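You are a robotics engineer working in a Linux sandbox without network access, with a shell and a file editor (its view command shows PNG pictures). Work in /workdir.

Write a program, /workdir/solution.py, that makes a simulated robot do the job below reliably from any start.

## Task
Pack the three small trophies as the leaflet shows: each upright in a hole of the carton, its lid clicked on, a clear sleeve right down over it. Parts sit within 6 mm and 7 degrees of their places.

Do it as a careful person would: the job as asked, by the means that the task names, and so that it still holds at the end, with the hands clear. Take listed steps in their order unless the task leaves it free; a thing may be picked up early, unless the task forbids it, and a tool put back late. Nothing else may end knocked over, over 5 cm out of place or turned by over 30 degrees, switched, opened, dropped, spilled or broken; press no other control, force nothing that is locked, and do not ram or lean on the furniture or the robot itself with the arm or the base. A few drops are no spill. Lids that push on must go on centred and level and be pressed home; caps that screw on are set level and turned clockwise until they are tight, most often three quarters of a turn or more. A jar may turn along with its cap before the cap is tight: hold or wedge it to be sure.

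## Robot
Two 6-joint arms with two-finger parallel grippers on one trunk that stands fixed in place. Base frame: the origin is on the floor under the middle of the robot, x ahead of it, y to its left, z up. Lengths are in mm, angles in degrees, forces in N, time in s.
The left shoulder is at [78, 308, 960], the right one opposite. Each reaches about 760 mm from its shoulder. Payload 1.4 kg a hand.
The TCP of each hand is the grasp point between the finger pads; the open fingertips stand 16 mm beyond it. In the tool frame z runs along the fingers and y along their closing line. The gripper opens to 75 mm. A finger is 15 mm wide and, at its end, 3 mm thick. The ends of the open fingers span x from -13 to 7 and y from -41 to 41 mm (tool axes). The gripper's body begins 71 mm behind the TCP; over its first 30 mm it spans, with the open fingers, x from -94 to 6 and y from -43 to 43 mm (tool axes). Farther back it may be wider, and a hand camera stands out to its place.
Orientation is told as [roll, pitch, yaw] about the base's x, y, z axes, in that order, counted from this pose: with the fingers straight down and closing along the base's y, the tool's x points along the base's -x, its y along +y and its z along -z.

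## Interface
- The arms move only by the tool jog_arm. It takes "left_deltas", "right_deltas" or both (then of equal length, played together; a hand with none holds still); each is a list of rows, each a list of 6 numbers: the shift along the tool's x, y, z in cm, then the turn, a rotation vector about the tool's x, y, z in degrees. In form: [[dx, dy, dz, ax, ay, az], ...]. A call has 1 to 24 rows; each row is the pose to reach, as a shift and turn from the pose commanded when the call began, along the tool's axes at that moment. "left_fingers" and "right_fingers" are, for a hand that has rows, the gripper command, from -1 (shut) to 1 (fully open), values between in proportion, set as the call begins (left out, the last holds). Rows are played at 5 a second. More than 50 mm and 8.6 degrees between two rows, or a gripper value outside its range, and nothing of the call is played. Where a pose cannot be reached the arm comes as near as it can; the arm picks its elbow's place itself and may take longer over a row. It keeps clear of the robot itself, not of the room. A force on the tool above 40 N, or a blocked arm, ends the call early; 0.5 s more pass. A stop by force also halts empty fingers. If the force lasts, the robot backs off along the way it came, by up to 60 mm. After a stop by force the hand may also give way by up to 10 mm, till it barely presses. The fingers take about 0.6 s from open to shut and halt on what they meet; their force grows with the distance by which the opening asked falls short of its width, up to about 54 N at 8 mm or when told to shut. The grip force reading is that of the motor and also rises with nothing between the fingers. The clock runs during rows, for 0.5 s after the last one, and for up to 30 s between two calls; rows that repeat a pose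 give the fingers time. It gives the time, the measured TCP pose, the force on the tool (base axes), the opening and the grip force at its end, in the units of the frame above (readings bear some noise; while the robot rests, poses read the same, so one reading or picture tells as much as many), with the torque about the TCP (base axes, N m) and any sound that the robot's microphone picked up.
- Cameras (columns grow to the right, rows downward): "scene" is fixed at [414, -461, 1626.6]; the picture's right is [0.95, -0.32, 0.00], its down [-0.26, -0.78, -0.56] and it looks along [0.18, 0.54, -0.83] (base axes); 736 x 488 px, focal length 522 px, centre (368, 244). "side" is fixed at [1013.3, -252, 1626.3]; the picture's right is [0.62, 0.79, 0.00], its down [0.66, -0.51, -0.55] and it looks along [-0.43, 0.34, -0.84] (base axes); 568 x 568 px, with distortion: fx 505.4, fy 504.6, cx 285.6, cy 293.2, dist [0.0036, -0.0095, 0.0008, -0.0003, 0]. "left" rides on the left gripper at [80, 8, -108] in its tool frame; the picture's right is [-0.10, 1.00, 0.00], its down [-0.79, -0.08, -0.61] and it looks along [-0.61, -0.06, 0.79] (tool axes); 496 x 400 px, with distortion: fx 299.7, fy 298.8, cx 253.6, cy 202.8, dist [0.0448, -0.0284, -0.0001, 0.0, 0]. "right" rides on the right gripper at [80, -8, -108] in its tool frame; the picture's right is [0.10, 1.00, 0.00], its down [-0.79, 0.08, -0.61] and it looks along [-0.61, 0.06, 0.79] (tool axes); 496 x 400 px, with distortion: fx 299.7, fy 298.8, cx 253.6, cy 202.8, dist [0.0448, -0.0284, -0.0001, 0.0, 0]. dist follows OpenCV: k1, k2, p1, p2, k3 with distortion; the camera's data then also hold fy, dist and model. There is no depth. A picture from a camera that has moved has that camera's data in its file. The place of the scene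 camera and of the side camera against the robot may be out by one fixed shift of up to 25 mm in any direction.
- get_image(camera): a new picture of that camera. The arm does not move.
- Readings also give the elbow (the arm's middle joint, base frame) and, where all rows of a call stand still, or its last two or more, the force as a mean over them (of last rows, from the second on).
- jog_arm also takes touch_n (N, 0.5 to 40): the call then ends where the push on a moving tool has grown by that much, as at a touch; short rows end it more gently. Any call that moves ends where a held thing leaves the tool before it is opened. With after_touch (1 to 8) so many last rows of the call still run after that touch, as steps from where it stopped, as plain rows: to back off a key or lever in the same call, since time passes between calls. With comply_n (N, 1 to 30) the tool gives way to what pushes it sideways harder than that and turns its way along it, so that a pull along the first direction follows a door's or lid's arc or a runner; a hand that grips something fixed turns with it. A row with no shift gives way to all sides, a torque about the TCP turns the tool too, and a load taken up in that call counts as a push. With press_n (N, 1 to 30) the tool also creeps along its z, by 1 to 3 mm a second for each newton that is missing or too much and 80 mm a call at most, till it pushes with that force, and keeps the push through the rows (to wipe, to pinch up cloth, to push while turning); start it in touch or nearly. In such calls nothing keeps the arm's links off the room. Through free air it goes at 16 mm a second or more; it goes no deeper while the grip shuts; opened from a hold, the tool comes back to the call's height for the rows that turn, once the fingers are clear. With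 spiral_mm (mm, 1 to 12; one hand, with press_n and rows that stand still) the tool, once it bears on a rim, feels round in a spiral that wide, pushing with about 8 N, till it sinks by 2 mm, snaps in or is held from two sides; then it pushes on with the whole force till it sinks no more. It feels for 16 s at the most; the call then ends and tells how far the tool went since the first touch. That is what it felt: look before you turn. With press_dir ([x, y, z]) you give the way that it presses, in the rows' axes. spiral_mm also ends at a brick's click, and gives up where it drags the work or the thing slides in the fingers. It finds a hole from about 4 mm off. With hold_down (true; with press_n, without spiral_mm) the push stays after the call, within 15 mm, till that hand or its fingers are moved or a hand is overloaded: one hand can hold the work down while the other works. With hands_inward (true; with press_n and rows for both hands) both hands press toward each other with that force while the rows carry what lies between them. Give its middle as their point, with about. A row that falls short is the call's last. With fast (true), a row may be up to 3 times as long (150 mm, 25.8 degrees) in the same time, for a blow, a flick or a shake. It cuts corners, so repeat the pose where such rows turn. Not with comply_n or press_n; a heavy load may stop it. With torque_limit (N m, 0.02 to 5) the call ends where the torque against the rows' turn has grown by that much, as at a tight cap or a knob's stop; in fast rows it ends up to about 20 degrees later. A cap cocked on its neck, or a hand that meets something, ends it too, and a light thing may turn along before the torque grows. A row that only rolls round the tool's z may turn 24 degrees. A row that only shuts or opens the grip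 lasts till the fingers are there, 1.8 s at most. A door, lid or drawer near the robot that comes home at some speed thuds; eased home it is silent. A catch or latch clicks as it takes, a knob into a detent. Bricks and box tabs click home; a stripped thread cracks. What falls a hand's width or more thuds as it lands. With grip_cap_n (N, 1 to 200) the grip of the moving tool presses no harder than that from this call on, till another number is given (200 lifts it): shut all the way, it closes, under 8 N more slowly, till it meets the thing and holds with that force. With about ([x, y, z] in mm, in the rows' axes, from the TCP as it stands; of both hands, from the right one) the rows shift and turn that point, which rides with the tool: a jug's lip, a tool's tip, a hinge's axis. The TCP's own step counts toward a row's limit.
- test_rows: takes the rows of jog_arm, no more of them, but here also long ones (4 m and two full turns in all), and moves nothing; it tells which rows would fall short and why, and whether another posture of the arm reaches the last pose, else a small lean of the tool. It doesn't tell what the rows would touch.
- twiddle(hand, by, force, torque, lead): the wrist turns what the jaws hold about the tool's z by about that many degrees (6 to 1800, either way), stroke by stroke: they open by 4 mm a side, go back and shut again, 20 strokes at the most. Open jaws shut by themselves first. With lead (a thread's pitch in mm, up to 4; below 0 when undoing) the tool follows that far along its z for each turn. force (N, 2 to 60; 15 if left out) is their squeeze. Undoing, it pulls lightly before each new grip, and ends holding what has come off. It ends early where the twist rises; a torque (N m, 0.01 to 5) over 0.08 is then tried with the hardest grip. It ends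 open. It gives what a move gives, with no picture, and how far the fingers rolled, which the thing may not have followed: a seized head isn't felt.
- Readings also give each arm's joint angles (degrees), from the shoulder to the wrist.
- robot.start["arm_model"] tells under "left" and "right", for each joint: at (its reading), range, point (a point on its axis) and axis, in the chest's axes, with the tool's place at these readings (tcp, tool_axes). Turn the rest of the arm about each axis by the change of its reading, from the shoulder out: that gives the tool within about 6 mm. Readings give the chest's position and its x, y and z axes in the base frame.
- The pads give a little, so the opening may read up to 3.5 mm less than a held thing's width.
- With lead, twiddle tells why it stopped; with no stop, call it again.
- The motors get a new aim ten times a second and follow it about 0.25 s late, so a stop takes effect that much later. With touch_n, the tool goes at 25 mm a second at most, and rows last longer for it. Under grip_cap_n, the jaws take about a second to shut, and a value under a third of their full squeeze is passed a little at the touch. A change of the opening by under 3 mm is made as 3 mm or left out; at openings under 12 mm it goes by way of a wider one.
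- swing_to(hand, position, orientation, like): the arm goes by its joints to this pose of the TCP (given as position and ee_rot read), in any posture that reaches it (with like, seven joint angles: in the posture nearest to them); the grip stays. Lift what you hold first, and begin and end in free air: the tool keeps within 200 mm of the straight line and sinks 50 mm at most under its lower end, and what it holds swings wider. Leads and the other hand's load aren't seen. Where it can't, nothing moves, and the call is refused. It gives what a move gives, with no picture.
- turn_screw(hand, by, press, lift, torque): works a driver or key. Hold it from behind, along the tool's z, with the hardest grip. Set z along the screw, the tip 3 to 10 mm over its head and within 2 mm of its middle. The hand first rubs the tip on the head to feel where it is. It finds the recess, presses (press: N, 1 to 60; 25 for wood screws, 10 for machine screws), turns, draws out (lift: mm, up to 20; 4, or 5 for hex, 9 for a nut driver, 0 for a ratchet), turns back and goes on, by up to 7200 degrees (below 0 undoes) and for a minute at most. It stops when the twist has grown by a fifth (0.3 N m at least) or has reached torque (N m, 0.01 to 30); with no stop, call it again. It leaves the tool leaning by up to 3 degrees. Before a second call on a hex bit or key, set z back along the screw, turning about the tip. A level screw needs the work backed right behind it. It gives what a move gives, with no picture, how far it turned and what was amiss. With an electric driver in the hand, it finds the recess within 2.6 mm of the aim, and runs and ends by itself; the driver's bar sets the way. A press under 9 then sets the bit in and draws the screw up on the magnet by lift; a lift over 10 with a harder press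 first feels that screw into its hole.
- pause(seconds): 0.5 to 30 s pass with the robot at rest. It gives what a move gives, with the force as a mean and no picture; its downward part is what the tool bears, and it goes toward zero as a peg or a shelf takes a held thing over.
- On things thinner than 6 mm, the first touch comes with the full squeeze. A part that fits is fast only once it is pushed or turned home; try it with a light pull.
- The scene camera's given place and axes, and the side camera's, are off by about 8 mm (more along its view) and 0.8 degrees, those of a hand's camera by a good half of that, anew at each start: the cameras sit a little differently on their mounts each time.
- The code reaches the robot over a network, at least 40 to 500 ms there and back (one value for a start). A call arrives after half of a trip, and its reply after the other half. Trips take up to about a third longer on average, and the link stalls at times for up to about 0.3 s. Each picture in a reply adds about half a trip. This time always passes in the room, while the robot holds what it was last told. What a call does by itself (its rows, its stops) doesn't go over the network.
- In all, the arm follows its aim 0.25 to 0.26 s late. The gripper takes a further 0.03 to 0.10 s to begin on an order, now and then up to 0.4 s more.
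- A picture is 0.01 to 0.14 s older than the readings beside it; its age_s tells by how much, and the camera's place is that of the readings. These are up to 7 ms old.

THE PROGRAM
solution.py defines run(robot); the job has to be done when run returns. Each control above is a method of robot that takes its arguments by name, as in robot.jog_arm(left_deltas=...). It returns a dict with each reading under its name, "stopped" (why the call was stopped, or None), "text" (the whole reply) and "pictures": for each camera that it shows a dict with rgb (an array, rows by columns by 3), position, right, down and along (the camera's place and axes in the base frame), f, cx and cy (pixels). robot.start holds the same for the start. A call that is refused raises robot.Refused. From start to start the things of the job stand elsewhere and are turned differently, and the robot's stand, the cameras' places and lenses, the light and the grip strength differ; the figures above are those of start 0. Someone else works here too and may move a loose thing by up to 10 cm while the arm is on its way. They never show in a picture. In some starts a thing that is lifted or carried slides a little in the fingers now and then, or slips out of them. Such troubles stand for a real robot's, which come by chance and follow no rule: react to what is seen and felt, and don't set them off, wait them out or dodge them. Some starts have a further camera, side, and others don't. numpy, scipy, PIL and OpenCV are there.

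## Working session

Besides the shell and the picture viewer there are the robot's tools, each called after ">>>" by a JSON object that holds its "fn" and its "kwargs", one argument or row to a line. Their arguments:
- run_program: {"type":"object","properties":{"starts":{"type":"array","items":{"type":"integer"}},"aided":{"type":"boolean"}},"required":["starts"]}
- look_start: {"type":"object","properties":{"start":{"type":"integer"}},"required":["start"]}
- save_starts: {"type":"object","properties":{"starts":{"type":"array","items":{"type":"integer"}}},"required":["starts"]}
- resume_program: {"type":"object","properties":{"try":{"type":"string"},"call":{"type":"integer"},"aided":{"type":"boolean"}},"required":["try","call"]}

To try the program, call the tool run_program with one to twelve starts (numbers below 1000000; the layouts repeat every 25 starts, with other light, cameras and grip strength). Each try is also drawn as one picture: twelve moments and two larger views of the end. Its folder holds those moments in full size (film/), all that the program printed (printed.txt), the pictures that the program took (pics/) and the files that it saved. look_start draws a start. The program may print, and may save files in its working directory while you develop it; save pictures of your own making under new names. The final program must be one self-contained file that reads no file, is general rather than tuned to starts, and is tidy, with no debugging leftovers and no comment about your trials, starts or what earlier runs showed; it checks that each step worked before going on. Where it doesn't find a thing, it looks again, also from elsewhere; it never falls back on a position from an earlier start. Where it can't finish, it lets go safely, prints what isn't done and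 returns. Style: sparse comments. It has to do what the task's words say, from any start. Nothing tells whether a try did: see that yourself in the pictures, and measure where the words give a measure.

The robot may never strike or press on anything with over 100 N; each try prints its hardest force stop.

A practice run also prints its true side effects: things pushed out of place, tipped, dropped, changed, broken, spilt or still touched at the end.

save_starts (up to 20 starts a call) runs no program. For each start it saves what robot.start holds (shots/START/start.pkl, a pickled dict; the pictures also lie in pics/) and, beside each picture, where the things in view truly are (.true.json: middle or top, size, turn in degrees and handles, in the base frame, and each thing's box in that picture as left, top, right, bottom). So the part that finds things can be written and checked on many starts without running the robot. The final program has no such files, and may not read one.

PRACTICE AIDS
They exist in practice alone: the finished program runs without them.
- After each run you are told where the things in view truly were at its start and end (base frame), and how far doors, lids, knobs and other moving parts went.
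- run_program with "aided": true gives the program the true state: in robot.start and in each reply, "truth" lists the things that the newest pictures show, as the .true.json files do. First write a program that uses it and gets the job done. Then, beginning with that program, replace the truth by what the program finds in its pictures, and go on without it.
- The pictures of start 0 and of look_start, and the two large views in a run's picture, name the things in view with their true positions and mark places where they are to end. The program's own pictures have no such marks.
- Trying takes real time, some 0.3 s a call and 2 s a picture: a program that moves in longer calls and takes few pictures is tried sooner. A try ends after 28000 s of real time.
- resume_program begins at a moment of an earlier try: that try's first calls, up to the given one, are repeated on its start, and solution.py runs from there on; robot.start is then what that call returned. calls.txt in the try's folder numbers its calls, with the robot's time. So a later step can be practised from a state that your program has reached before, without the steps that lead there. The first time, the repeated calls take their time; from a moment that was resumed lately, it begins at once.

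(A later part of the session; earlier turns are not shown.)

```bash
cd /workdir && sed -n 168,252p src/b_arm.py; cat src/d_see.py
```

```text
            reply = self.robot.jog_arm(**options)
            self.read(reply)
            self.aim = chunk[-1]
            self.snapped |= (reply.get("heard") or "thud") != "thud"
            if "out of reach" in reply["text"]:
                reply["stopped"] = "out of reach"
            if reply["stopped"]:
                self.aim = self.motor.copy()
            if self.held and (self.gap < 6 or f"({self.side} hand): the held thing left" in str(reply["stopped"])):
                lost, self.held = self.held, None
                raise Trouble(f"a {lost.kind} slipped from the {self.side} hand")
            if reply["stopped"]:
                break
        return reply

    def follow(self, path, pace=1.0, gap=None):
        """Moves through a list of link angles, straight in joint space."""
        aims, last = [], self.aim
        for before, q in zip([self.q, *path], path):
            aim = self.aim_for(q, before)
            probe = self.forward(np.linspace(last, aim, 9))
            steps = to_step(inv(probe[:-1]) @ probe[1:]) * 8
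            size = max(norm(steps[:, :3], axis=1).max() / 40, norm(steps[:, 3:], axis=1).max() / 8, np.abs(aim - last).max() / 10)
            aims += list(np.linspace(last, aim, int(size / pace) + 2)[1:])
            last = aim
        aims.insert(-1, 0.7 * last + 0.3 * ([self.aim] + aims)[-2])
        reply = self.send(aims, gap)
        if reply["stopped"] or np.abs(self.motor - self.aim).max() > 6:
            self.aim = self.motor.copy()
            self.balked.append(self.q)
            raise Trouble(f"the {self.side} arm was held up ({reply['stopped']})")

    def line(self, goal, start=None):
        start = self.tool if start is None else start
        step = to_step(inv(start) @ goal)
        count = int(max(norm(step[:3]) / 12, norm(step[3:]) / 4)) + 1
        return self.inverse(start @ from_step(np.linspace(0, 1, count + 1)[1:, None] * step))

    def glide(self, goal, pace=0.4, gap=None):
        path = self.line(goal)
        if self.room(path).min() < -5:
            raise Trouble(f"the {self.side} arm cannot reach")
        self.follow(list(path), pace, gap)

    def settle(self, goal, point=(0, 0, 0), within=1.0, tries=5):
        """Nudges the aim until a point of the tool rests where the goal has it."""
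        target, point = self.inverse(goal), np.array([point], float)
        for _ in range(tries):
            miss = (place(goal, point) - place(self.tool, point))[0]
            if norm(miss * [1, 1, 0.6]) < within and norm(to_step(inv(goal) @ self.tool)[3:]) < 1:
                return
            error, fresh = target - self.q, self.aim_for(target, self.q) - self.aim
            self.send([self.aim + np.clip(np.where(fresh * error > error ** 2, (fresh + error) / 2, error), -1.2, 1.2)])

    def press(self, point, most):
        """Pushes straight down at a point, harder and harder, till something snaps; then eases off."""
        start, level, trim = self.forward(self.motor), self.motor, np.zeros(6)
        axes, at = self.axes(self.q)
        give = np.degrees((axes * np.cross((point - at) / 1000, -UP)).sum(1) / self.STIFFNESS)

        def push(force):
            nonlocal level, trim
            self.send(list(np.linspace(self.aim, level + (give + trim) * force, 3)[1:]))
            level = self.inverse(shift(z=(self.forward(self.motor) - start)[2, 3]) @ start)
            trim = trim + 0.7 * (level - self.motor) / max(force, 8)

        for force in range(2, most + 1, 2):
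            push(force)
            if self.snapped or norm((self.forward(self.motor) - start)[:3, 3] / [4, 4, 14]) > 1:
                break
        for share in (0.6, 0.3, 0.05):
            push(share * force)

    def release(self, gap):
        """Opens the fingers; an order that changes little may be left out, and then it is given from a firmer grip."""
        thing, shut, self.held = self.held, self.gap, None
        for force in (20, 25, 30):
            self.send([self.aim] * 2, gap)
            if self.gap > min(shut + 1.5, OPEN - 1):
                return
            self.send([self.aim], 0, grip_cap_n=force)
        self.held = thing
        raise Trouble(f"the {self.side} hand does not open")


# ---------------------------------------------------------------- finding things

# What is seen of the turned parts: lower height, its radius, upper height, its radius, colour.
SURFACES = {
    "trophy": [(0, 8, 3, 8, GOLD), (3, 6.5, 22, 6.5, GOLD), (22, 8, 26, 8, GOLD), (26, 8, 60, 17, None), (60, 17, 108, 20, None), (108, 18, 149, 21.2, GREEN)],
    "lid": [(0, 18, 4, 18, None), (4, 24, 8.5, 24, GOLD), (8.5, 19.5, 11.5, 19.5, GOLD), (11.5, 14.5, 14.5, 14.5, GOLD),
            (14.5, 9, 17.5, 9, GOLD), (17.5, 4, 21, 4, None), (21, 7, 33.5, 7, GOLD), (33.5, 6.5, 37.5, 2, GOLD)],
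    "sleeve": [(0, 34.6, 160, 34.6, CLEAR)],
}
SQUARE = np.array([(1, 0, 0), (0, 1, 0), (-1, 0, 0), (0, -1, 0)], float)


def radial(angles):
    return vec(np.cos(np.radians(angles)), np.sin(np.radians(angles)), 0)


def edge(points, tangents, outward, colour):
    return np.hstack([*np.broadcast_arrays(points, tangents, outward), np.full((len(points), 1), colour)])


def ring(centre, radius, colour):
    out = radial(np.linspace(0, 360, int(8 + 1.3 * radius), endpoint=False))
    return edge(centre + radius * out, np.cross(UP, out), out, colour)


def side_of(centre, half, out, colour, spacing, inset, side=1):
    way = np.cross(UP, out)
    reach = np.abs(way) @ half - inset
    return edge(centre + half * out + way * np.linspace(-reach, reach, int(2 * reach / spacing))[:, None], way, side * out, colour)


def outline(kind, eye):
    """The edges of a thing that show from an eye: points, their normals square to the line of sight, colours."""
    edges = []
    if kind == "crate":
        edges = [side_of(52 * UP, vec(142, 107, 0), out, BLUE, 10, 30) for out in SQUARE]
    elif kind == "carton":
        for out in SQUARE:
            half = vec(123, 42, 0)
            edges.append(side_of(UP * CARTON_TOP * (out @ (eye - half * out) < 0), half, out, BROWN, 12, 5))
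            for cell in CELLS:
                behind = out @ (eye - cell) > CELL_HALF
                edges.append(side_of(cell + UP * (CARTON_TOP if behind else CELL_FLOOR), vec(CELL_HALF, CELL_HALF, 0), out, BROWN, 9, 8, -1))
        edges += [ring(cell + HOLE_MOUTH * UP, HOLE_RADIUS, BROWN) for cell in CELLS]
    else:
        for z0, r0, z1, r1, colour in (s for s in SURFACES[kind] if s[4] is not None):
            slope = (r1 - r0) / (z1 - z0)
            spread = np.degrees(np.arccos(np.clip((r0 + slope * (eye[2] - z0)) / norm(eye[:2]), -1, 1)))
            heights = np.linspace(0, z1 - z0, 2 + int(2 * (z1 - z0 - 2) ** 0.5))[1:-1, None]
            for out in radial(heading(eye) + np.array([-spread, spread])):
                edges.append(edge(r0 * out + z0 * UP + heights * (UP + slope * out), UP + slope * out, out, colour))
            edges += [ring(z0 * UP, r0, colour), ring(z1 * UP, r1, colour)]
    points, tangents, outward, colours = np.split(np.vstack(edges), [3, 6, 9], 1)
    sight, colours = unit(points - eye), colours[:, 0].astype(int)
    normals = unit(np.cross(tangents, sight))
    normals *= np.sign((normals * outward).sum(1, keepdims=True))
    if kind == "crate":
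        points, shown = points + 8 * normals, normals[:, 2] > -0.3
    elif kind == "carton":
        top = points + sight * ((CARTON_TOP - points[:, 2]) / np.minimum(sight[:, 2], -1e-3))[:, None]
        top[:, 0] -= CELL_PITCH * np.round(points[:, 0] / CELL_PITCH)
        shown = (np.abs(points[:, :2]) > [122, 41]).any(1) | (np.abs(top[:, :2]).max(1) < CELL_HALF + 0.1)
    else:
        profile = np.array([s[:4] for s in SURFACES[kind]], float).reshape(-1, 2)
        rays = (points + 0.3 * normals)[:, None] + sight[:, None] * np.arange(-60, 61, 1.5)[:, None]
        inside = norm(rays[..., :2], axis=-1) < np.interp(rays[..., 2], *profile.T, -1, -1)
        near_rim = (points[:, 2] == profile[-1, 0]) & (eye[2] > profile[-1, 0] + 15) & (kind != "lid") & inside.any(1)
        colours[near_rim] = EDGE
        shown = ~inside.any(1) | near_rim
    return points[shown], normals[shown], colours[shown]


def edge_candidates(view, points, normals, colours, reach):
    """The best few edges across each outline point: their offsets along its normal, and how well they suit it."""
    smooth = view.layers()[0]
    offsets = np.arange(-reach, reach + 0.01, 0.2 if reach < 6 else 0.4)
    lines = view.project(points[:, None] + normals[:, None] * offsets[:, None])
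    across = unit(lines[:, -1] - lines[:, 0])[:, None]
    sideways = across[..., ::-1] * [1, -1]
    inner, outer = (sum(sample(smooth, lines + s * across + t * sideways) for t in (-1.5, 0, 1.5)) / 3 for s in (-0.75, 0.75))
    step = ndimage.gaussian_filter1d(norm(outer - inner, axis=-1), 1.2)
    suits = np.full(step.shape, 0.7)
    for colour in set(colours) - {EDGE}:
        own, layer = colours == colour, view.colour(colour) - view.colour(BLUE) * (colour == GOLD) / 2
        depths = (-2, -5) if colour == GREEN else (-2.2,)
        within = np.max([sample(layer, lines[own] + d * across[own]) for d in depths], 0)
        suits[own] = np.clip((0.6 if colour == CLEAR else 0.2) + 1.5 * (within - sample(layer, lines[own] + 2.2 * across[own])), 0.05, 1)
    merit = suits * step ** 2 / (step ** 2 + (5 + 0.02 * (inner + outer).mean(-1)) ** 2) * sample(view.layers()[2], lines)
    merit[:, 1:-1] *= (step[:, 1:-1] > step[:, :-2]) & (step[:, 1:-1] >= step[:, 2:])
    best = 1 + np.argsort(-merit[:, 1:-1], 1)[:, :4]
    return offsets[best], np.take_along_axis(merit, best, 1)


def hidden(eye, points, things, arm, q, gap):
    """Which points lie behind one of the things or an arm."""
    rays = points[..., None, :] + (eye - points)[..., None, :] * np.linspace(0.12, 0.97, 26)[:, None] ** 2
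    blocked = arm.distance(rays, q, gap) < 4
    for thing in things:
        near = norm(rays - thing.middle, axis=-1) < (85 if thing.kind in SHAPES else 200)
        if near.any():
            blocked[near] |= thing.distance(rays[near]) < 0.5
    return blocked.any(-1)


def in_sight(thing, view, others):
    """The part of a thing's outline that a view shows, in the base frame."""
    eye = view.frame[:3, 3]
    points, normals, colours = outline(thing.kind, place(inv(thing.frame), eye)[0])
    points, normals = place(thing.frame, points), normals @ thing.frame[:3, :3].T
    shown = sample(view.layers()[2], view.project(points)) > 0.99
    if shown.any():
        shown[shown] = ~hidden(eye, points[shown], [t for t in others if t is not thing and {t.kind, thing.kind} != {"sleeve"}], *view.other)
    return points[shown], normals[shown], colours[shown]


def roam(thing, views, prior, others):
    """Draws frames round the expected one and closes in on those that have the thing's colours just within its outline."""
    expected, pivot, spread = prior
    tests = []
    for view in views:
        points, normals, colours = in_sight(thing, view, others)
        for colour in set(colours) - {EDGE}:
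            own = colours == colour
            spots = np.vstack([points[own] + depth * normals[own] for depth in (-5, -1.5, 1.5, 5)])
            tests.append((view, view.colour(colour) * view.layers()[2], spots, np.repeat([1, 1, -1, -1], own.sum())))
    if not tests:
        return
    draw, mean, scatter = np.random.default_rng(0), np.zeros(6), np.diag(np.square(spread))
    for count in (500, 300, 200, 150, 100):
        steps = draw.multivariate_normal(mean, scatter, count)
        moves = pivot @ from_step(steps) @ inv(pivot)
        score = sum(sample(layer, view.pixels(place(inv(view.frame) @ moves, spots))) @ signs for view, layer, spots, signs in tests)
        best = steps[np.argsort(((steps / spread) ** 2).sum(1) - score)[:15]]
        mean, scatter = best[:4].mean(0), np.cov(best.T) + np.diag(np.square(spread)) / 400
    thing.frame = pivot @ from_step(mean) @ inv(pivot) @ expected


def fit(things, views, priors, others, reach, starts=1):
    """Moves things till their outlines lie on edges of the pictures, rates each match and returns a score for the whole.

    A prior is the expected frame, a pivot frame and the spread of the shift and turn about that pivot.
    Every view but the first may be off by a small shift of its own, and in each an outline may look a little wider.
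    """
    swells = [0.6] * len(things)
    doubts = [0.01] + [np.hypot(views[0].doubt, view.doubt) for view in views[1:]]
    spread = np.concatenate([p[2] for p in priors] + [[doubt] * 3 + swells for doubt in doubts])
    state, rows = np.zeros(len(spread)), []
    for k, (thing, (expected, pivot, _)) in enumerate(zip(things, priors)):
        state[6 * k:6 * k + 6] = to_step(inv(pivot) @ thing.frame @ inv(expected) @ pivot)
        centre = (thing.frame @ inv(expected) @ pivot)[:3, 3]
        thing.match = thing.seen = 0
        for j, view in enumerate(views):
            points, normals, colours = in_sight(thing, view, others)
            if len(points) > 5:
                slopes = np.zeros((len(points), len(spread)))
                slopes[:, 6 * k:6 * k + 6] = np.hstack([normals @ pivot[:3, :3], np.radians(np.cross(points - centre, normals)) @ pivot[:3, :3]])
                own = slopes[:, 6 * len(things) + (3 + len(things)) * j:]
                own[:, :3], own[:, 3 + k] = normals, 1
                noise = np.hypot(0.4, norm(points - view.frame[:3, 3], axis=1) / 400)
                rows.append((slopes, noise, np.full(len(points), k), *edge_candidates(view, points, normals, colours, reach)))
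    if not rows:
        return -np.inf
    slopes, noise, owner, offsets, merits = (np.concatenate(column) for column in zip(*rows))
    guesses = np.random.default_rng(0).normal(size=(starts, len(spread))) * spread
    guesses *= np.minimum(1, np.linspace(0, 0.7 * reach, starts) / np.sqrt(np.mean((guesses @ slopes.T) ** 2, 1)))[:, None]
    stray, share = 0.15, 0.3
    for blur in reach * np.array([0.2, 0.2, 0.14, 0.1, 0.07, 0.05, 0.03, 0, 0, 0]):
        variance = noise ** 2 + blur ** 2
        likely = merits * np.exp(-(offsets - (guesses @ slopes.T)[..., None]) ** 2 / (2 * variance[:, None]))
        weights = share * likely / ((stray + likely.sum(-1)) * variance)[..., None]
        system = slopes.T * weights.sum(-1)[:, None] @ slopes + np.diag(spread ** -2)
        guesses = np.linalg.solve(system, ((weights * offsets).sum(-1) @ slopes - state / spread ** 2)[..., None])[..., 0]
    scores = share * np.log1p(likely.max(-1) / stray).sum(1) - (((state + guesses) / spread) ** 2).sum(1) / 2
    best = scores.argmax()
    for k, (thing, (expected, pivot, _)) in enumerate(zip(things, priors)):
        thing.frame = pivot @ from_step((state + guesses[best])[6 * k:6 * k + 6]) @ inv(pivot) @ expected
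        normals, hits = slopes[owner == k, 6 * k:6 * k + 3], likely[best, owner == k].max(-1)
        # The match is that of the direction in which the outline fits worst.
        met = normals.T * hits @ normals + 8 * np.eye(3) * hits.sum() / (len(hits) + 20)
        thing.seen, thing.match = len(hits), linalg.eigvalsh(met, normals.T @ normals + 8 * np.eye(3))[0]
    return scores[best]


def probes(kind):
    """Groups of points at which a colour speaks for a thing (positive weight) or against it."""
    round_ = radial(np.arange(0, 360, 12))
    across = (round_ @ [1, -1j, 0]) ** 2
    if kind == "crate":
        rim = np.vstack([side_of(52 * UP, vec(138, 103, 0), out, BLUE, 30, 20)[:, :3] for out in SQUARE])
        return [(rim, BLUE, 1), (rim * [1.2, 1.26, 1], BLUE, -1)]
    if kind == "carton":
        walls = np.vstack([vec(*grid(np.linspace(-110, 110, 8), [-40.5, 40.5]), 30), vec(*grid(np.linspace(-121.5, 121.5, 4), [-25, 0, 25]), 30)])
        return [(walls, BROWN, 1), ((CELLS[:, None] + 24 * round_[::5] + 30 * UP).reshape(-1, 3), BROWN, -1)]
    if kind == "trophy":
        heights, widths = np.array([2, 12, 24, 38, 52, 66, 80, 100]), np.array([4, 3, 4, 8, 13, 16, 18, 17])
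        return [(vec(0, *grid([-12, 0, 12], [110, 128, 145])), GREEN, 0.7), (vec(0, [-30, -30, -10, 10, 30, 30], [120, 145, 160, 160, 145, 120]), GREEN, -0.4),
                *[(vec(0, s * widths, heights), BROWN, 0.3) for s in (-1, 0, 1)], *[(vec(0, s * (widths + 17), heights), BROWN, -0.3) for s in (-1, 1)]]
    if kind == "lid":
        return [(14 * round_[::2] + 10 * UP, GOLD, 0.7), (36 * round_[::2] + 10 * UP, GOLD, -0.7), (23 * round_ + 5 * UP, EDGE, across)]
    axis = vec(0, 0, np.linspace(20, 140, 7))
    return [(33.5 * round_ + z * UP, EDGE, across) for z in (1, 55, 105, SLEEVE_HEIGHT - 2)] + [(axis, CLEAR, 0.35), (axis, BLUE, -0.7)]


def search(kind, views, stances, others, corner, extent):
    """The likeliest frames of a thing within an area, given the heights and turns that it may rest in."""
    cell = 3.0
    size = tuple(int(e / cell) for e in extent)
    height, width = views[0].rgb.shape[:2]
    pixels, weights = vec(np.arange(4, width, 8), np.arange(4, height, 8)[:, None]), {}
    for view in views:
        steepness = np.maximum(-view.rays(pixels)[..., 2], 0)
        ground = view.on_plane(pixels[steepness > 0.4], corner[2, 3] + 25)
        steepness[steepness > 0.4] *= ~hidden(view.frame[:3, 3], ground, others, *view.other)
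        weights[view] = view.layers()[2] * cv2.resize(np.float32(ramp(steepness, 0.3, 1) ** 2), (width, height))

    @functools.cache
    def layer(view, colour):
        values = view.edges() if colour == EDGE else view.colour(colour)
        return cv2.blur(np.float32(vec(values.real, values.imag, 1)), (3, 3)) * weights[view][..., None]

    @functools.cache
    def plan(colour, level):
        total, floor = 0, corner @ shift(z=level)
        for view in views:
            warp = view.lens @ (inv(view.frame) @ floor)[:3, [0, 1, 3]] * [cell, cell, 1]
            above = view.frame[2, 3] > floor[2, 3] + 30
            total += cv2.warpPerspective(layer(view, colour), warp, size, flags=cv2.INTER_LINEAR | cv2.WARP_INVERSE_MAP) * above
        return (total[..., 0] + 1j * total[..., 1]) / (total[..., 2] + (0.5 if colour == EDGE else 0.1))

    sectors = 12 if kind == "trophy" else 1
    best, which = np.zeros((sectors, *size[::-1]), np.float32), np.zeros((sectors, *size[::-1]), int)
    for i, stance in enumerate(stances):
        score, sector = 0, i * sectors // len(stances)
        for points, colour, weight in probes(kind):
            turned = np.exp(-2j * np.radians(heading((corner @ stance)[:3, 0]))) if colour == EDGE else 1
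            shares = np.full(len(points), turned * weight / len(points), np.complex64)
            for (x, y, z), share in zip(np.round(place(stance, points) / [cell, cell, 5]).astype(int), shares):
                score += np.roll((share * plan(colour, 5 * z)).real, (-y, -x), (0, 1))
        which[sector, score > best[sector]] = i
        best[sector] = np.maximum(best[sector], score)
    peaks = np.argwhere((best == ndimage.maximum_filter(best, (3, 13, 13), mode="wrap")) & (best > 0.1))
    return [corner @ shift(cell * x, cell * y) @ stances[which[k, y, x]] for k, y, x in sorted(peaks, key=lambda p: -best[tuple(p)])[:20]]


def resting(thing, slide, rise=1.5):
    """The prior of a thing that may have slid about on what it rests on."""
    tilt = 2.0 if thing.kind == "trophy" or lean(thing.frame) > 20 else 0.5
    return thing.frame, shift(*thing.middle if lean(thing.frame) > 20 else thing.frame[:3, 3]), [slide, slide, rise, tilt, tilt, slide / 2]


def gripped(arm, slack=0.6):
    """The prior of a held thing, which may have slid and swung but stays midway between the pads."""
    centre = along(arm.hold, along(inv(arm.hold), 6)[2])
    return arm.tool @ shift(y=-centre[1]) @ arm.hold, arm.tool @ shift(z=6), [4, slack, 4, 1.5, 6, 1.5]


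def locate(thing, views, prior, others, reach=8):
    """Fits a thing as if it had hardly moved and from where its colours lead, and keeps the better."""
    results, (expected, pivot, spread) = [], prior
    for favour, assumed in ((4, (expected, pivot, 0.3 * np.array(spread))), (0, prior)):
        thing.frame = expected
        if not favour:
            roam(thing, views, prior, others)
        fit([thing], views, [assumed], others, reach, 20)
        results.append((fit([thing], views, [assumed], others, 4) + favour, thing.frame, thing.match, thing.seen))
    _, thing.frame, thing.match, thing.seen = max(results, key=lambda result: result[0])
```

```bash
cd /workdir && cat src/e_plan.py src/f_look.py
```

```text
# ---------------------------------------------------------------- planning

def grip(height, tilt, azimuth=0.0, depth=0.0):
    """The tool in a part's frame: on its axis, closing across it, tilted away from pointing down it."""
    return shift(z=height) @ turn("z", azimuth) @ turn("y", 180 - np.asarray(tilt)) @ shift(z=depth)


def holds(height, tilts, depth):
    return grip(height, np.unique(np.r_[tilts, -np.array(tilts)]), 0, depth)


# Ways to hold a part: to set it in its place, and merely to carry it, by its top or low down.
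SETTING_HOLDS = {"trophy": holds(141, range(0, 91, 5), -2), "lid": holds(32, range(0, 66, 3), -8), "sleeve": holds(140, range(0, 91, 5), -6)}
TOP_HOLDS = {"trophy": holds(140, range(30, 151, 5), -5)}
LOW_HOLDS = {"trophy": holds(13, range(70, 141, 5), -10), "lid": holds(6.5, range(90, 171, 5), -8)}
APPROACH, UNEXPLORED = 50.0, 925.0


def width(kind, hold):
    return 2 * np.interp(along(hold, 6)[2], *np.reshape(SHAPES[kind], (-1, 2)).T)


def opening(kind, hold):
    return min(width(kind, hold) + 20, OPEN)


def at_top(kind, grips):
    return grips[..., 2, 3] > 0.7 * SHAPES[kind][-1][2]


class Space:
    """What stands where, and how the arms get round it."""

    def __init__(self, arms):
        self.arms, self.things, self.bench, self.tray_top = arms, [], None, SLEEVE_HEIGHT + 15
        self.random = np.random.default_rng(0)

    def other(self, arm):
        return self.arms[arm is self.arms[0]]

    def all(self, kind):
        return [t for t in self.things if t.kind == kind]

    def distance(self, points, skip=()):
        """Distance to the table, the robot's stand, the things and the unexplored space round them."""
        if self.bench is None:
            return points[..., 2] - UNEXPLORED
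        x, y, z = np.moveaxis(place(inv(self.bench), points), -1, 0)
        ahead, aside, height = points[..., 0], np.abs(points[..., 1]), points[..., 2]
        out = np.minimum.reduce([z, outside(ahead - 135, aside - 375, height - 905), outside(ahead - 176, aside - 450, height - 848),
                                 outside(ahead - 110, aside - 130),
                                 outside(440 - np.abs(x - 275), z - 75), outside(425 - x, z - self.tray_top),
                                 outside(x + 270, z - 220), outside(x - 340, 165 + 0.25 * z - y, z - 270)])
        for thing in self.things:
            if thing not in skip:
                near = norm(points - thing.middle, axis=-1) < (170 if thing.kind in SHAPES else 280)
                out[near] = np.minimum(out[near], thing.distance(points[near]))
        return out

    def clearance(self, arm, q, gap=None, load=None, skip=(), alone=False):
        """The least distance of an arm and its load (thing, hold) from all else, for a stack of postures."""
        thing, hold = load or (arm.held, arm.hold)
        points, radii = arm.balls(q, arm.gap if gap is None else gap, place(hold, thing.skin()) if thing else np.zeros((0, 3)))
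        distance = self.distance(points, [thing, *skip])
        if not alone:
            distance = np.minimum(distance, self.other(arm).distance(points))
        return (distance - radii).min(-1)

    def route(self, arm, goal, gap=None, margin=22.0):
        """Postures that lead to the goal; the margin shrinks toward ends that lie close to something."""
        ends = np.array([arm.q, goal])
        marks = vec([0, 87, -44, 0], 0, [0, -117, -166, 100])
        tight, at = self.clearance(arm, ends, gap), place(arm.forward(ends), marks)

        def free(q):
            away = norm(place(arm.forward(q), marks)[:, None] - at, axis=-1).max(-1)
            return self.clearance(arm, q, gap) > np.minimum((tight - 2 + 0.15 * away).min(1), margin)

        def joined(a, b):
            return free(np.linspace(a, b, 7)[1:-1]).all() and free(np.linspace(a, b, int(np.abs(a - b).sum() / 2.5) + 3)).all()

        if joined(*ends):
            return [goal]
        tools = arm.forward(ends)
        back, up = grid([0, 40, 90], [0, 40, 90, 160])
        vias = [arm.inverse(shift(z=up) @ tool @ shift(z=-back)) for tool in tools]
        blend = ends[0] + self.random.random((240, 1)) * (ends[1] - ends[0])
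        vias = np.vstack(vias + [blend + self.random.random((240, 1)) * self.random.normal([0, -35, 0, 0, 0, 0], [25, 20, 30, 40, 15, 15], (240, 6))])
        vias = vias[arm.room(vias) > 0]
        vias = vias[free(vias)]
        lengths = norm((vias[:, None] - ends) * [1, 1, 1, 0.6, 0.5, 0.3], axis=-1)
        reached = [[], []]
        for via in vias[np.argsort(lengths.sum(1))][:90]:
            sees = [joined(end, via) for end in ends]
            if all(sees):
                return [via, goal]
            for k in np.flatnonzero(sees):
                reached[k].append(via)
                for partner in reached[1 - k][-3:]:
                    if joined(via, partner):
                        return [partner, via, goal] if k else [via, partner, goal]
        if margin > 4:
            return self.route(arm, goal, gap, 0.4 * margin)
        raise NoWay(f"no free way for the {arm.side} arm")

    def travel(self, arm, goal, gap=None):
        arm.follow(self.route(arm, goal, gap), 0.7 if arm.held else 1.0, gap)

    def park(self, arm):
        rest = np.array([-12, -15, 95, 60, 90, 0.0])
        if np.abs(arm.q - rest).max() > 3:
            self.travel(arm, rest)

    def viewpoint(self, view, points, distance, elevation, unlike=(), skip=(), busy=None, elbow=None):
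        """A posture from which the view's camera shows the points, and from another side than the eyes `unlike`.

        `busy` are postures that the other arm is about to take; `elbow` is an angle wanted for that joint.
        """
        arm, other, centre = view.arm, self.other(view.arm), points.mean(0)
        azimuth, rise, far, roll, up, aside = self.random.uniform([0, 12, -0.3, 0, -10, -22], [360, 85, 1.1, 360, 26, 22], (40000, 6)).T
        cameras = shift(*centre) @ grip(0, rise - 90, azimuth, -distance * np.exp(far)) @ turn("z", roll) @ turn("x", -up) @ turn("y", aside)
        q = arm.inverse(cameras @ inv(arm.mount))
        room = arm.room(q)
        able = room > 5
        cost = (3 * np.abs(far) + np.abs(rise - elevation) / 30 + norm(q - arm.q, axis=1) / 200 + 3 * np.exp(-np.abs(room) / 10))[able]
        cameras, q = cameras[able], q[able]
        if len(q) == 0:
            return None
        cost += 8 * (1 - sample(view.free(12), view.pixels(place(inv(cameras), points))).mean(1))
        cost += 5 * (1 - arm.trim_angles(q - arm.skew)[1][:, 0]) if elbow is None else np.abs(q[:, 2] - elbow) / 2
        for eye in unlike:
            cost += 2.5 * (unit(cameras[:, :3, 3] - centre) @ unit(eye - centre)) ** 4
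        order, busy, found = np.argsort(cost)[:3000], [other.q] if busy is None else busy, []
        for batch in np.array_split(order, 1 + len(order) // 200):
            batch = batch[self.clearance(arm, q[batch], OPEN) > 25]
            for posture in busy:
                balls, radii = arm.balls(q[batch], OPEN)
                batch = batch[(other.distance(balls, posture, OPEN) - radii).min(-1) > 30]
            for i in batch[:40]:
                blocked = hidden(cameras[i, :3, 3], points, [t for t in self.things if t not in skip], other, busy[0], other.gap)
                found.append((cost[i] + 8 * blocked.mean(), i))
            if len(found) >= 40:
                break
        return q[min(found)[1]] if found else None

    def rate(self, arm, thing, frame, grips, lift, straight=1.0):
        """For each hold on a part at this frame: its cost (infinite if it can't be done) and the best tool pose."""
        tools = frame @ turn("z", np.arange(0, 360, 4)) @ grips[:, None]
        q = arm.inverse(np.array([tools, shift(z=lift) @ tools, tools @ shift(z=-APPROACH)]))
        room, roll = arm.room(q).min(0), np.abs(tools[..., 2, 1])
        cost = np.exp(-np.abs(room) / 15) + 3 * np.exp(-np.abs(room) / 5) + 8 * roll + straight * np.abs(q[0, ..., 4] - 90) / 80
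        cost += sum(6 * np.exp(-(norm(q - posture, axis=-1).min(0) / 20) ** 2) for posture in arm.balked)
        able = (room > 0) & (roll < 0.45)
        cost[~able] = np.inf
        if able.any():
            clear = self.clearance(arm, q[:, able], opening(thing.kind, grips[0]), (None, None), [thing], alone=True)
            clear = (clear.T / [1, 2, 2]).min(1)
            cost[able] += np.where(clear > 0.5, 12 / (np.abs(clear) + 2), np.inf)
        return cost.min(1), tools[np.arange(len(grips)), cost.argmin(1)]

    def meeting(self, giver, grips, costs):
        """The poses of both tools at which the other hand can take the giver's part by one of these holds."""
        draw, count = self.random, 100000
        taker, part = self.other(giver), giver.held
        gap = max(opening(part.kind, hold) for hold in (grips[0], inv(giver.hold)))
        pairings = (giver.hold @ turn("z", np.arange(0, 360, 6)) @ grips[:, None]).reshape(-1, 4, 4)
        balls = taker.hand_balls(gap)
        apart = np.min([(hand_distance(place(shift(z=a) @ pairings @ shift(z=-b), balls[:, :3]), gap) - balls[:, 3]).min(1)
                        for a, b in ((0, 0), (APPROACH, 0), (0, APPROACH))], 0)
        costs = np.where(apart > 10, np.repeat(costs, 60) + 25 / np.abs(apart), np.inf)
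        if costs.min() == np.inf:
            return None
        liking = np.exp(costs.min() - costs)
        chosen = draw.choice(len(costs), count, p=liking / liking.sum())
        spots = self.bench @ pose(position=draw.uniform([-80, -100, 100], [420, 130, 300], (count, 3)))
        gives = spots @ grip(0, draw.uniform(10, 180, count), draw.uniform(0, 360, count), -80) @ turn("z", draw.uniform(0, 360, count)) @ inv(giver.hold)
        gives = gives[giver.room(giver.inverse(gives)) > 5][:3000]
        giving = giver.inverse(gives[:, None] @ shift(z=[0, -APPROACH]))
        able = np.flatnonzero((giver.room(giving) > 3).all(1) & (self.clearance(giver, giving, gap, alone=True) > 25).all(1))
        if len(able) == 0:
            return None
        able = draw.choice(able, count)
        gives, giving, takes = gives[able], giving[able], gives[able] @ pairings[chosen]
        room = np.minimum(giver.room(giving[:, 0]), taker.room(taker.inverse(takes)))
        cost = np.where(room > 5, costs[chosen] + 2 * np.exp(-np.abs(room) / 15) + along(gives @ giver.hold, 80)[:, 2] / 200, np.inf)
        for i in np.argsort(cost)[:min(1500, np.isfinite(cost).sum())]:
            taking = taker.inverse(takes[i] @ shift(z=[0, -APPROACH]))
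            points, radii = taker.balls(taking, gap)
            if (taker.room(taking).min() > 3 and self.clearance(taker, taking, gap, skip=[part], alone=True).min() > 25
                    and all((giver.distance(points, q, gap) - radii * 1.15).min() > 8 for q in giving[i])):
                return gives[i], takes[i]
        return None




# ---------------------------------------------------------------- keeping track

PARTS = ("trophy", "lid", "sleeve")
WAYS = turn("z", np.arange(0, 360, 3))
LYING = {"trophy": shift(z=20) @ turn("y", 85.5) @ shift(z=-128), "lid": shift(z=20) @ turn("y", 123) @ shift(z=-8),
         "sleeve": shift(z=SLEEVE_RADIUS) @ turn("y", 90) @ shift(z=-SLEEVE_HEIGHT / 2)}
# How each thing may rest on the bench: as it is supplied, then as it may lie after a fall.
STANCES = {
    "crate": [(shift(z=np.arange(-40, 41, 10))[:, None] @ WAYS[np.r_[-30:30]]).reshape(-1, 4, 4)],
    "carton": [WAYS[np.r_[-30:30]]],
    "trophy": [shift(z=z) @ WAYS @ turn("y", dip) @ LYING["trophy"] for z, dip in ((6, 0), (5, 18), (30, 0), (30, -18))],
    "lid": [shift(z=[3]), WAYS[::5] @ LYING["lid"], shift(z=[CELL_FLOOR]), shift(z=CELL_FLOOR) @ WAYS[::5] @ LYING["lid"]],
    "sleeve": [shift(z=[3]), WAYS[:60] @ LYING["sleeve"], shift(z=20) @ WAYS @ turn("y", 16) @ LYING["sleeve"]],
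}
# Heights over its seat at which a part may have come to rest.
LEDGES = {"trophy": [0], "lid": [4], "sleeve": [0, 10, 90]}
SURE = 3.0
SWEEP = np.array([(0, 100, 60, 105, -20), (18, 85, 72, 75, 40), (-14, 100, 58, 90, 0), (24, 76, 70, 110, -50), (14, 84, 46, 80, 20)])
SWEEP_TURNS = {"left": np.array([-55, -25, 0, 25, 45]), "right": np.array([-15, 0, 18, 35, 52])}


class Scene(Space):
    """Finds the things with the hand cameras. The bench frame is where the crate first stood, x along the table."""

    def __init__(self, robot):
        super().__init__([Arm(robot, "left"), Arm(robot, "right")])
        self.robot, self.calibration, self.last_view = robot, Calibration(self.arms), {}
        self.carton = None

    def picture(self, arm):
        self.last_view[arm] = View(self.robot.get_image(camera=arm.side)["pictures"][arm.side], arm, self.other(arm))
        return self.last_view[arm]

    @property
    def area(self):
        return self.bench @ shift(-190, -270), (910, 540)

    def placed(self, kind, cell):
        return next((t for t in self.all(kind) if t.cell == cell), None)

    def seat(self, kind, cell):
        if kind == "lid":
            return self.placed("trophy", cell).frame @ shift(z=TROPHY_HEIGHT - LID_PLUG)
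        return self.carton.frame @ shift(CELLS[cell, 0], 0, HOLE_FLOOR if kind == "trophy" else CELL_FLOOR)

    def open_cells(self, kind):
        below = PARTS[:PARTS.index(kind)]
        return [cell for cell in range(3) if all(self.placed(k, cell) for k in below) and not self.placed(kind, cell)]

    def seated(self, part, cell):
        off = inv(self.seat(part.kind, cell)) @ part.frame
        return norm(off[:2, 3]) < 8 and -8 < off[2, 3] < 5 and lean(off) < 5

    def explore(self):
        """Calibrates the arms on pictures from high above the table, and finds the bench by the crate."""
        views = []
        for more in (0, 12, -12):
            for arm in self.arms:
                self.park(arm)
            for arm in self.arms:
                for q in np.c_[SWEEP_TURNS[arm.side] + more, SWEEP]:
                    self.travel(arm, q, OPEN)
                    views.append(self.picture(arm))
                self.park(arm)
                views.append(self.picture(arm))
                self.calibration.measure_fingers(arm, views[-6:])
            self.calibration.solve(views[-12:], [60, 40, 25, 15, 10, 6, 4, 3])
            self.things = self.seek("crate", views, 1, [], [], shift(60, 800, 740) @ turn("z", -90), (1500, 900))
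            if self.things:
                self.bench = moved_onto(self.things[0].frame, shift(*self.things[0].frame[:3, 3]))
                self.things += self.seek("lid", views, 3, [], self.things, *self.area)
                return
        raise Trouble("the crate is nowhere to be seen")

    def look_round(self, widely):
        """Pictures of each stretch of the bench from several sides, taken with the free hands."""
        spots = place(inv(self.bench), np.array([thing.middle for thing in self.things]))
        tray = spots[spots[:, 0] > 430, 1]
        tray = (tray.min() + tray.max()) / 2 if len(tray) else 30
        stretches = [(vec(*grid([-100, 0, 100], [-70, 0, 70]), 25), 280), (vec(*grid([190, 300, 410], [-70, 30]), 40), 280),
                     (vec(*grid([490, 600], tray + np.array([-120, 0, 120]), [15, 160])), 380)]
        views, eyes, free = [], [[], [], []], [arm for arm in self.arms if not arm.held]
        for arm in free:
            self.park(arm)
        self.tray_top = SLEEVE_HEIGHT + 15
        for arm in free:
            stops = [(k, None) for k in ([0, 0, 1, 1, 2] if arm.side == "left" else [2, 2, 2, 1, 1, 0])]
            # The calibration needs pictures from a stretched arm, too.
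            for k, elbow in stops + [(1, 48), (1, 38)] * (self.carton is None):
                points, distance = stretches[k]
                points = place(self.bench, points + widely * self.random.normal(0, [50, 70, 0], points.shape))
                parts = [t for t in self.things if t.kind in PARTS]
                q = self.viewpoint(self.last_view[arm], points, distance + 60 * widely, 65, eyes[k], parts, elbow=elbow)
                if q is not None:
                    with contextlib.suppress(NoWay):
                        self.travel(arm, q, OPEN)
                        views.append(self.picture(arm))
                        eyes[k].append(views[-1].frame[:3, 3])
            self.park(arm)
        if len(views) < 2:
            raise Trouble("no free view of the bench")
        return views

    def seek(self, kind, views, count, guesses, known, corner, extent):
        """Up to `count` things of a kind, at the guessed frames or anywhere in an area."""
        ranked = functools.cache(lambda k: search(kind, views, STANCES[kind][k], known, corner, extent))
        found, tried = [], []
        for ranks, k in itertools.product((slice(2 * count + 1), slice(2 * count + 1, None)), range(len(STANCES[kind]))):
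            if sum(thing.evidence > SURE for thing in found) >= count:
                break
            for frame in guesses + ranked(k)[ranks]:
                tried.append(Thing(kind, frame))
                locate(tried[-1], views, resting(tried[-1], 8, 3 if kind in PARTS and k == 0 else 8), known, 16 if kind == "crate" else 8)
            found, guesses = [], []
            for thing in sorted(tried, key=lambda t: -t.evidence):
                core = np.array([thing.frame[:3, 3], thing.middle, 2 * thing.middle - thing.frame[:3, 3]])
                if thing.evidence > 1 and all(t.distance(core).min() > 3 for t in found + known if t.kind == kind):
                    found.append(thing)
        return found[:count]

    def survey(self, widely=False):
        """Looks round and finds all things anew, but for those in hand and the trophies with their lids on."""
        views = self.look_round(widely)
        if self.carton is None:
            self.calibration.solve(views, [24, 12, 6, 4, 3, 2, 2, 2])
        area, held = self.area, [arm.held for arm in self.arms if arm.held]
        known = self.seek("crate", views, 1, [t.frame for t in self.all("crate")], held, *area) or self.all("crate")
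        cartons = self.seek("carton", views, 1, [t.frame for t in self.all("carton")], [t for t in self.things if t is not self.carton], *area)
        if not cartons:
            raise Trouble("the carton is nowhere to be seen")
        earlier = [t for t in self.things if t not in held]
        for part in (t for t in earlier if t.cell is not None):
            part.frame = cartons[0].frame @ inv(self.carton.frame) @ part.frame
        capped = [t for t in earlier if t.cell is not None and t.kind != "sleeve" and self.placed("lid", t.cell)]
        self.carton, self.things, sure = cartons[0], known + cartons + held + capped, len(held + capped)
        for kind in ("trophy", "sleeve", "lid"):
            cells, former = self.open_cells(kind), [t for t in earlier if t.kind == kind and t not in capped]
            guesses = [shift(z=z) @ self.seat(kind, cell) for cell in cells for z in LEDGES[kind]] + [t.frame for t in former if t.cell is None]
            for part in self.seek(kind, views, 3 - len(self.all(kind)), guesses, self.things, *area):
                part.cell = next((cell for cell in cells if kind != "lid" and self.seated(part, cell)), None)
                sure += part.evidence > SURE or any(norm(t.middle - part.middle) < 6 for t in former)
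                self.things.append(part)
            # What was out of sight this time is taken to be where it was last seen.
            for part in former:
                if (len(self.all(kind)) < 3 and all(norm(t.middle - part.middle) > 30 for t in self.all(kind))
                        and sum(len(in_sight(part, view, self.things)[0]) for view in views) < 100):
                    self.things.append(part)
        self.tray_top = TRAY_RIM
        return sure == 9

    def take_stock(self, widely):
        for arm in (arm for arm in self.arms if arm.held):
            with contextlib.suppress(Trouble):
                arm.send([arm.aim])
        for again in range(3):
            if self.survey(widely or again > 0):
                return

    def watch(self, arm, posts=()):
        """Pictures of what an arm is doing: its own, and the other hand's from where it stands and from its other posts."""
        watcher = self.other(arm)
        views = [self.picture(watcher)]
        for q in [q for q in posts if np.abs(q - watcher.q).max() > 3]:
            with contextlib.suppress(NoWay):
                self.travel(watcher, q, OPEN)
                views.append(self.picture(watcher))
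        return [self.picture(arm), *views]

    def track(self, views, things, priors):
        """Measures things afresh, of which the first two must show; returns how far they lie from where they were thought."""
        before = [thing.frame for thing in things]
        for thing, prior in zip(things, priors):
            locate(thing, views, prior, self.things)
        fit(things, views, priors, self.things, 4)
        missing = [thing.kind for thing in things[:2] if thing.evidence < 1]
        for thing, frame in zip(things, before):
            if missing:
                thing.frame = frame
            elif thing is self.carton:
                for part in (t for t in self.things if t.cell is not None and t not in things):
                    part.frame = thing.frame @ inv(frame) @ part.frame
        if missing:
            raise Trouble(f"the {missing[0]} is not where it was")
        for arm in self.arms:
            if arm.held in things:
                arm.take(arm.held)
        return max(norm(thing.middle - Thing(thing.kind, frame).middle) for thing, frame in zip(things, before))
```

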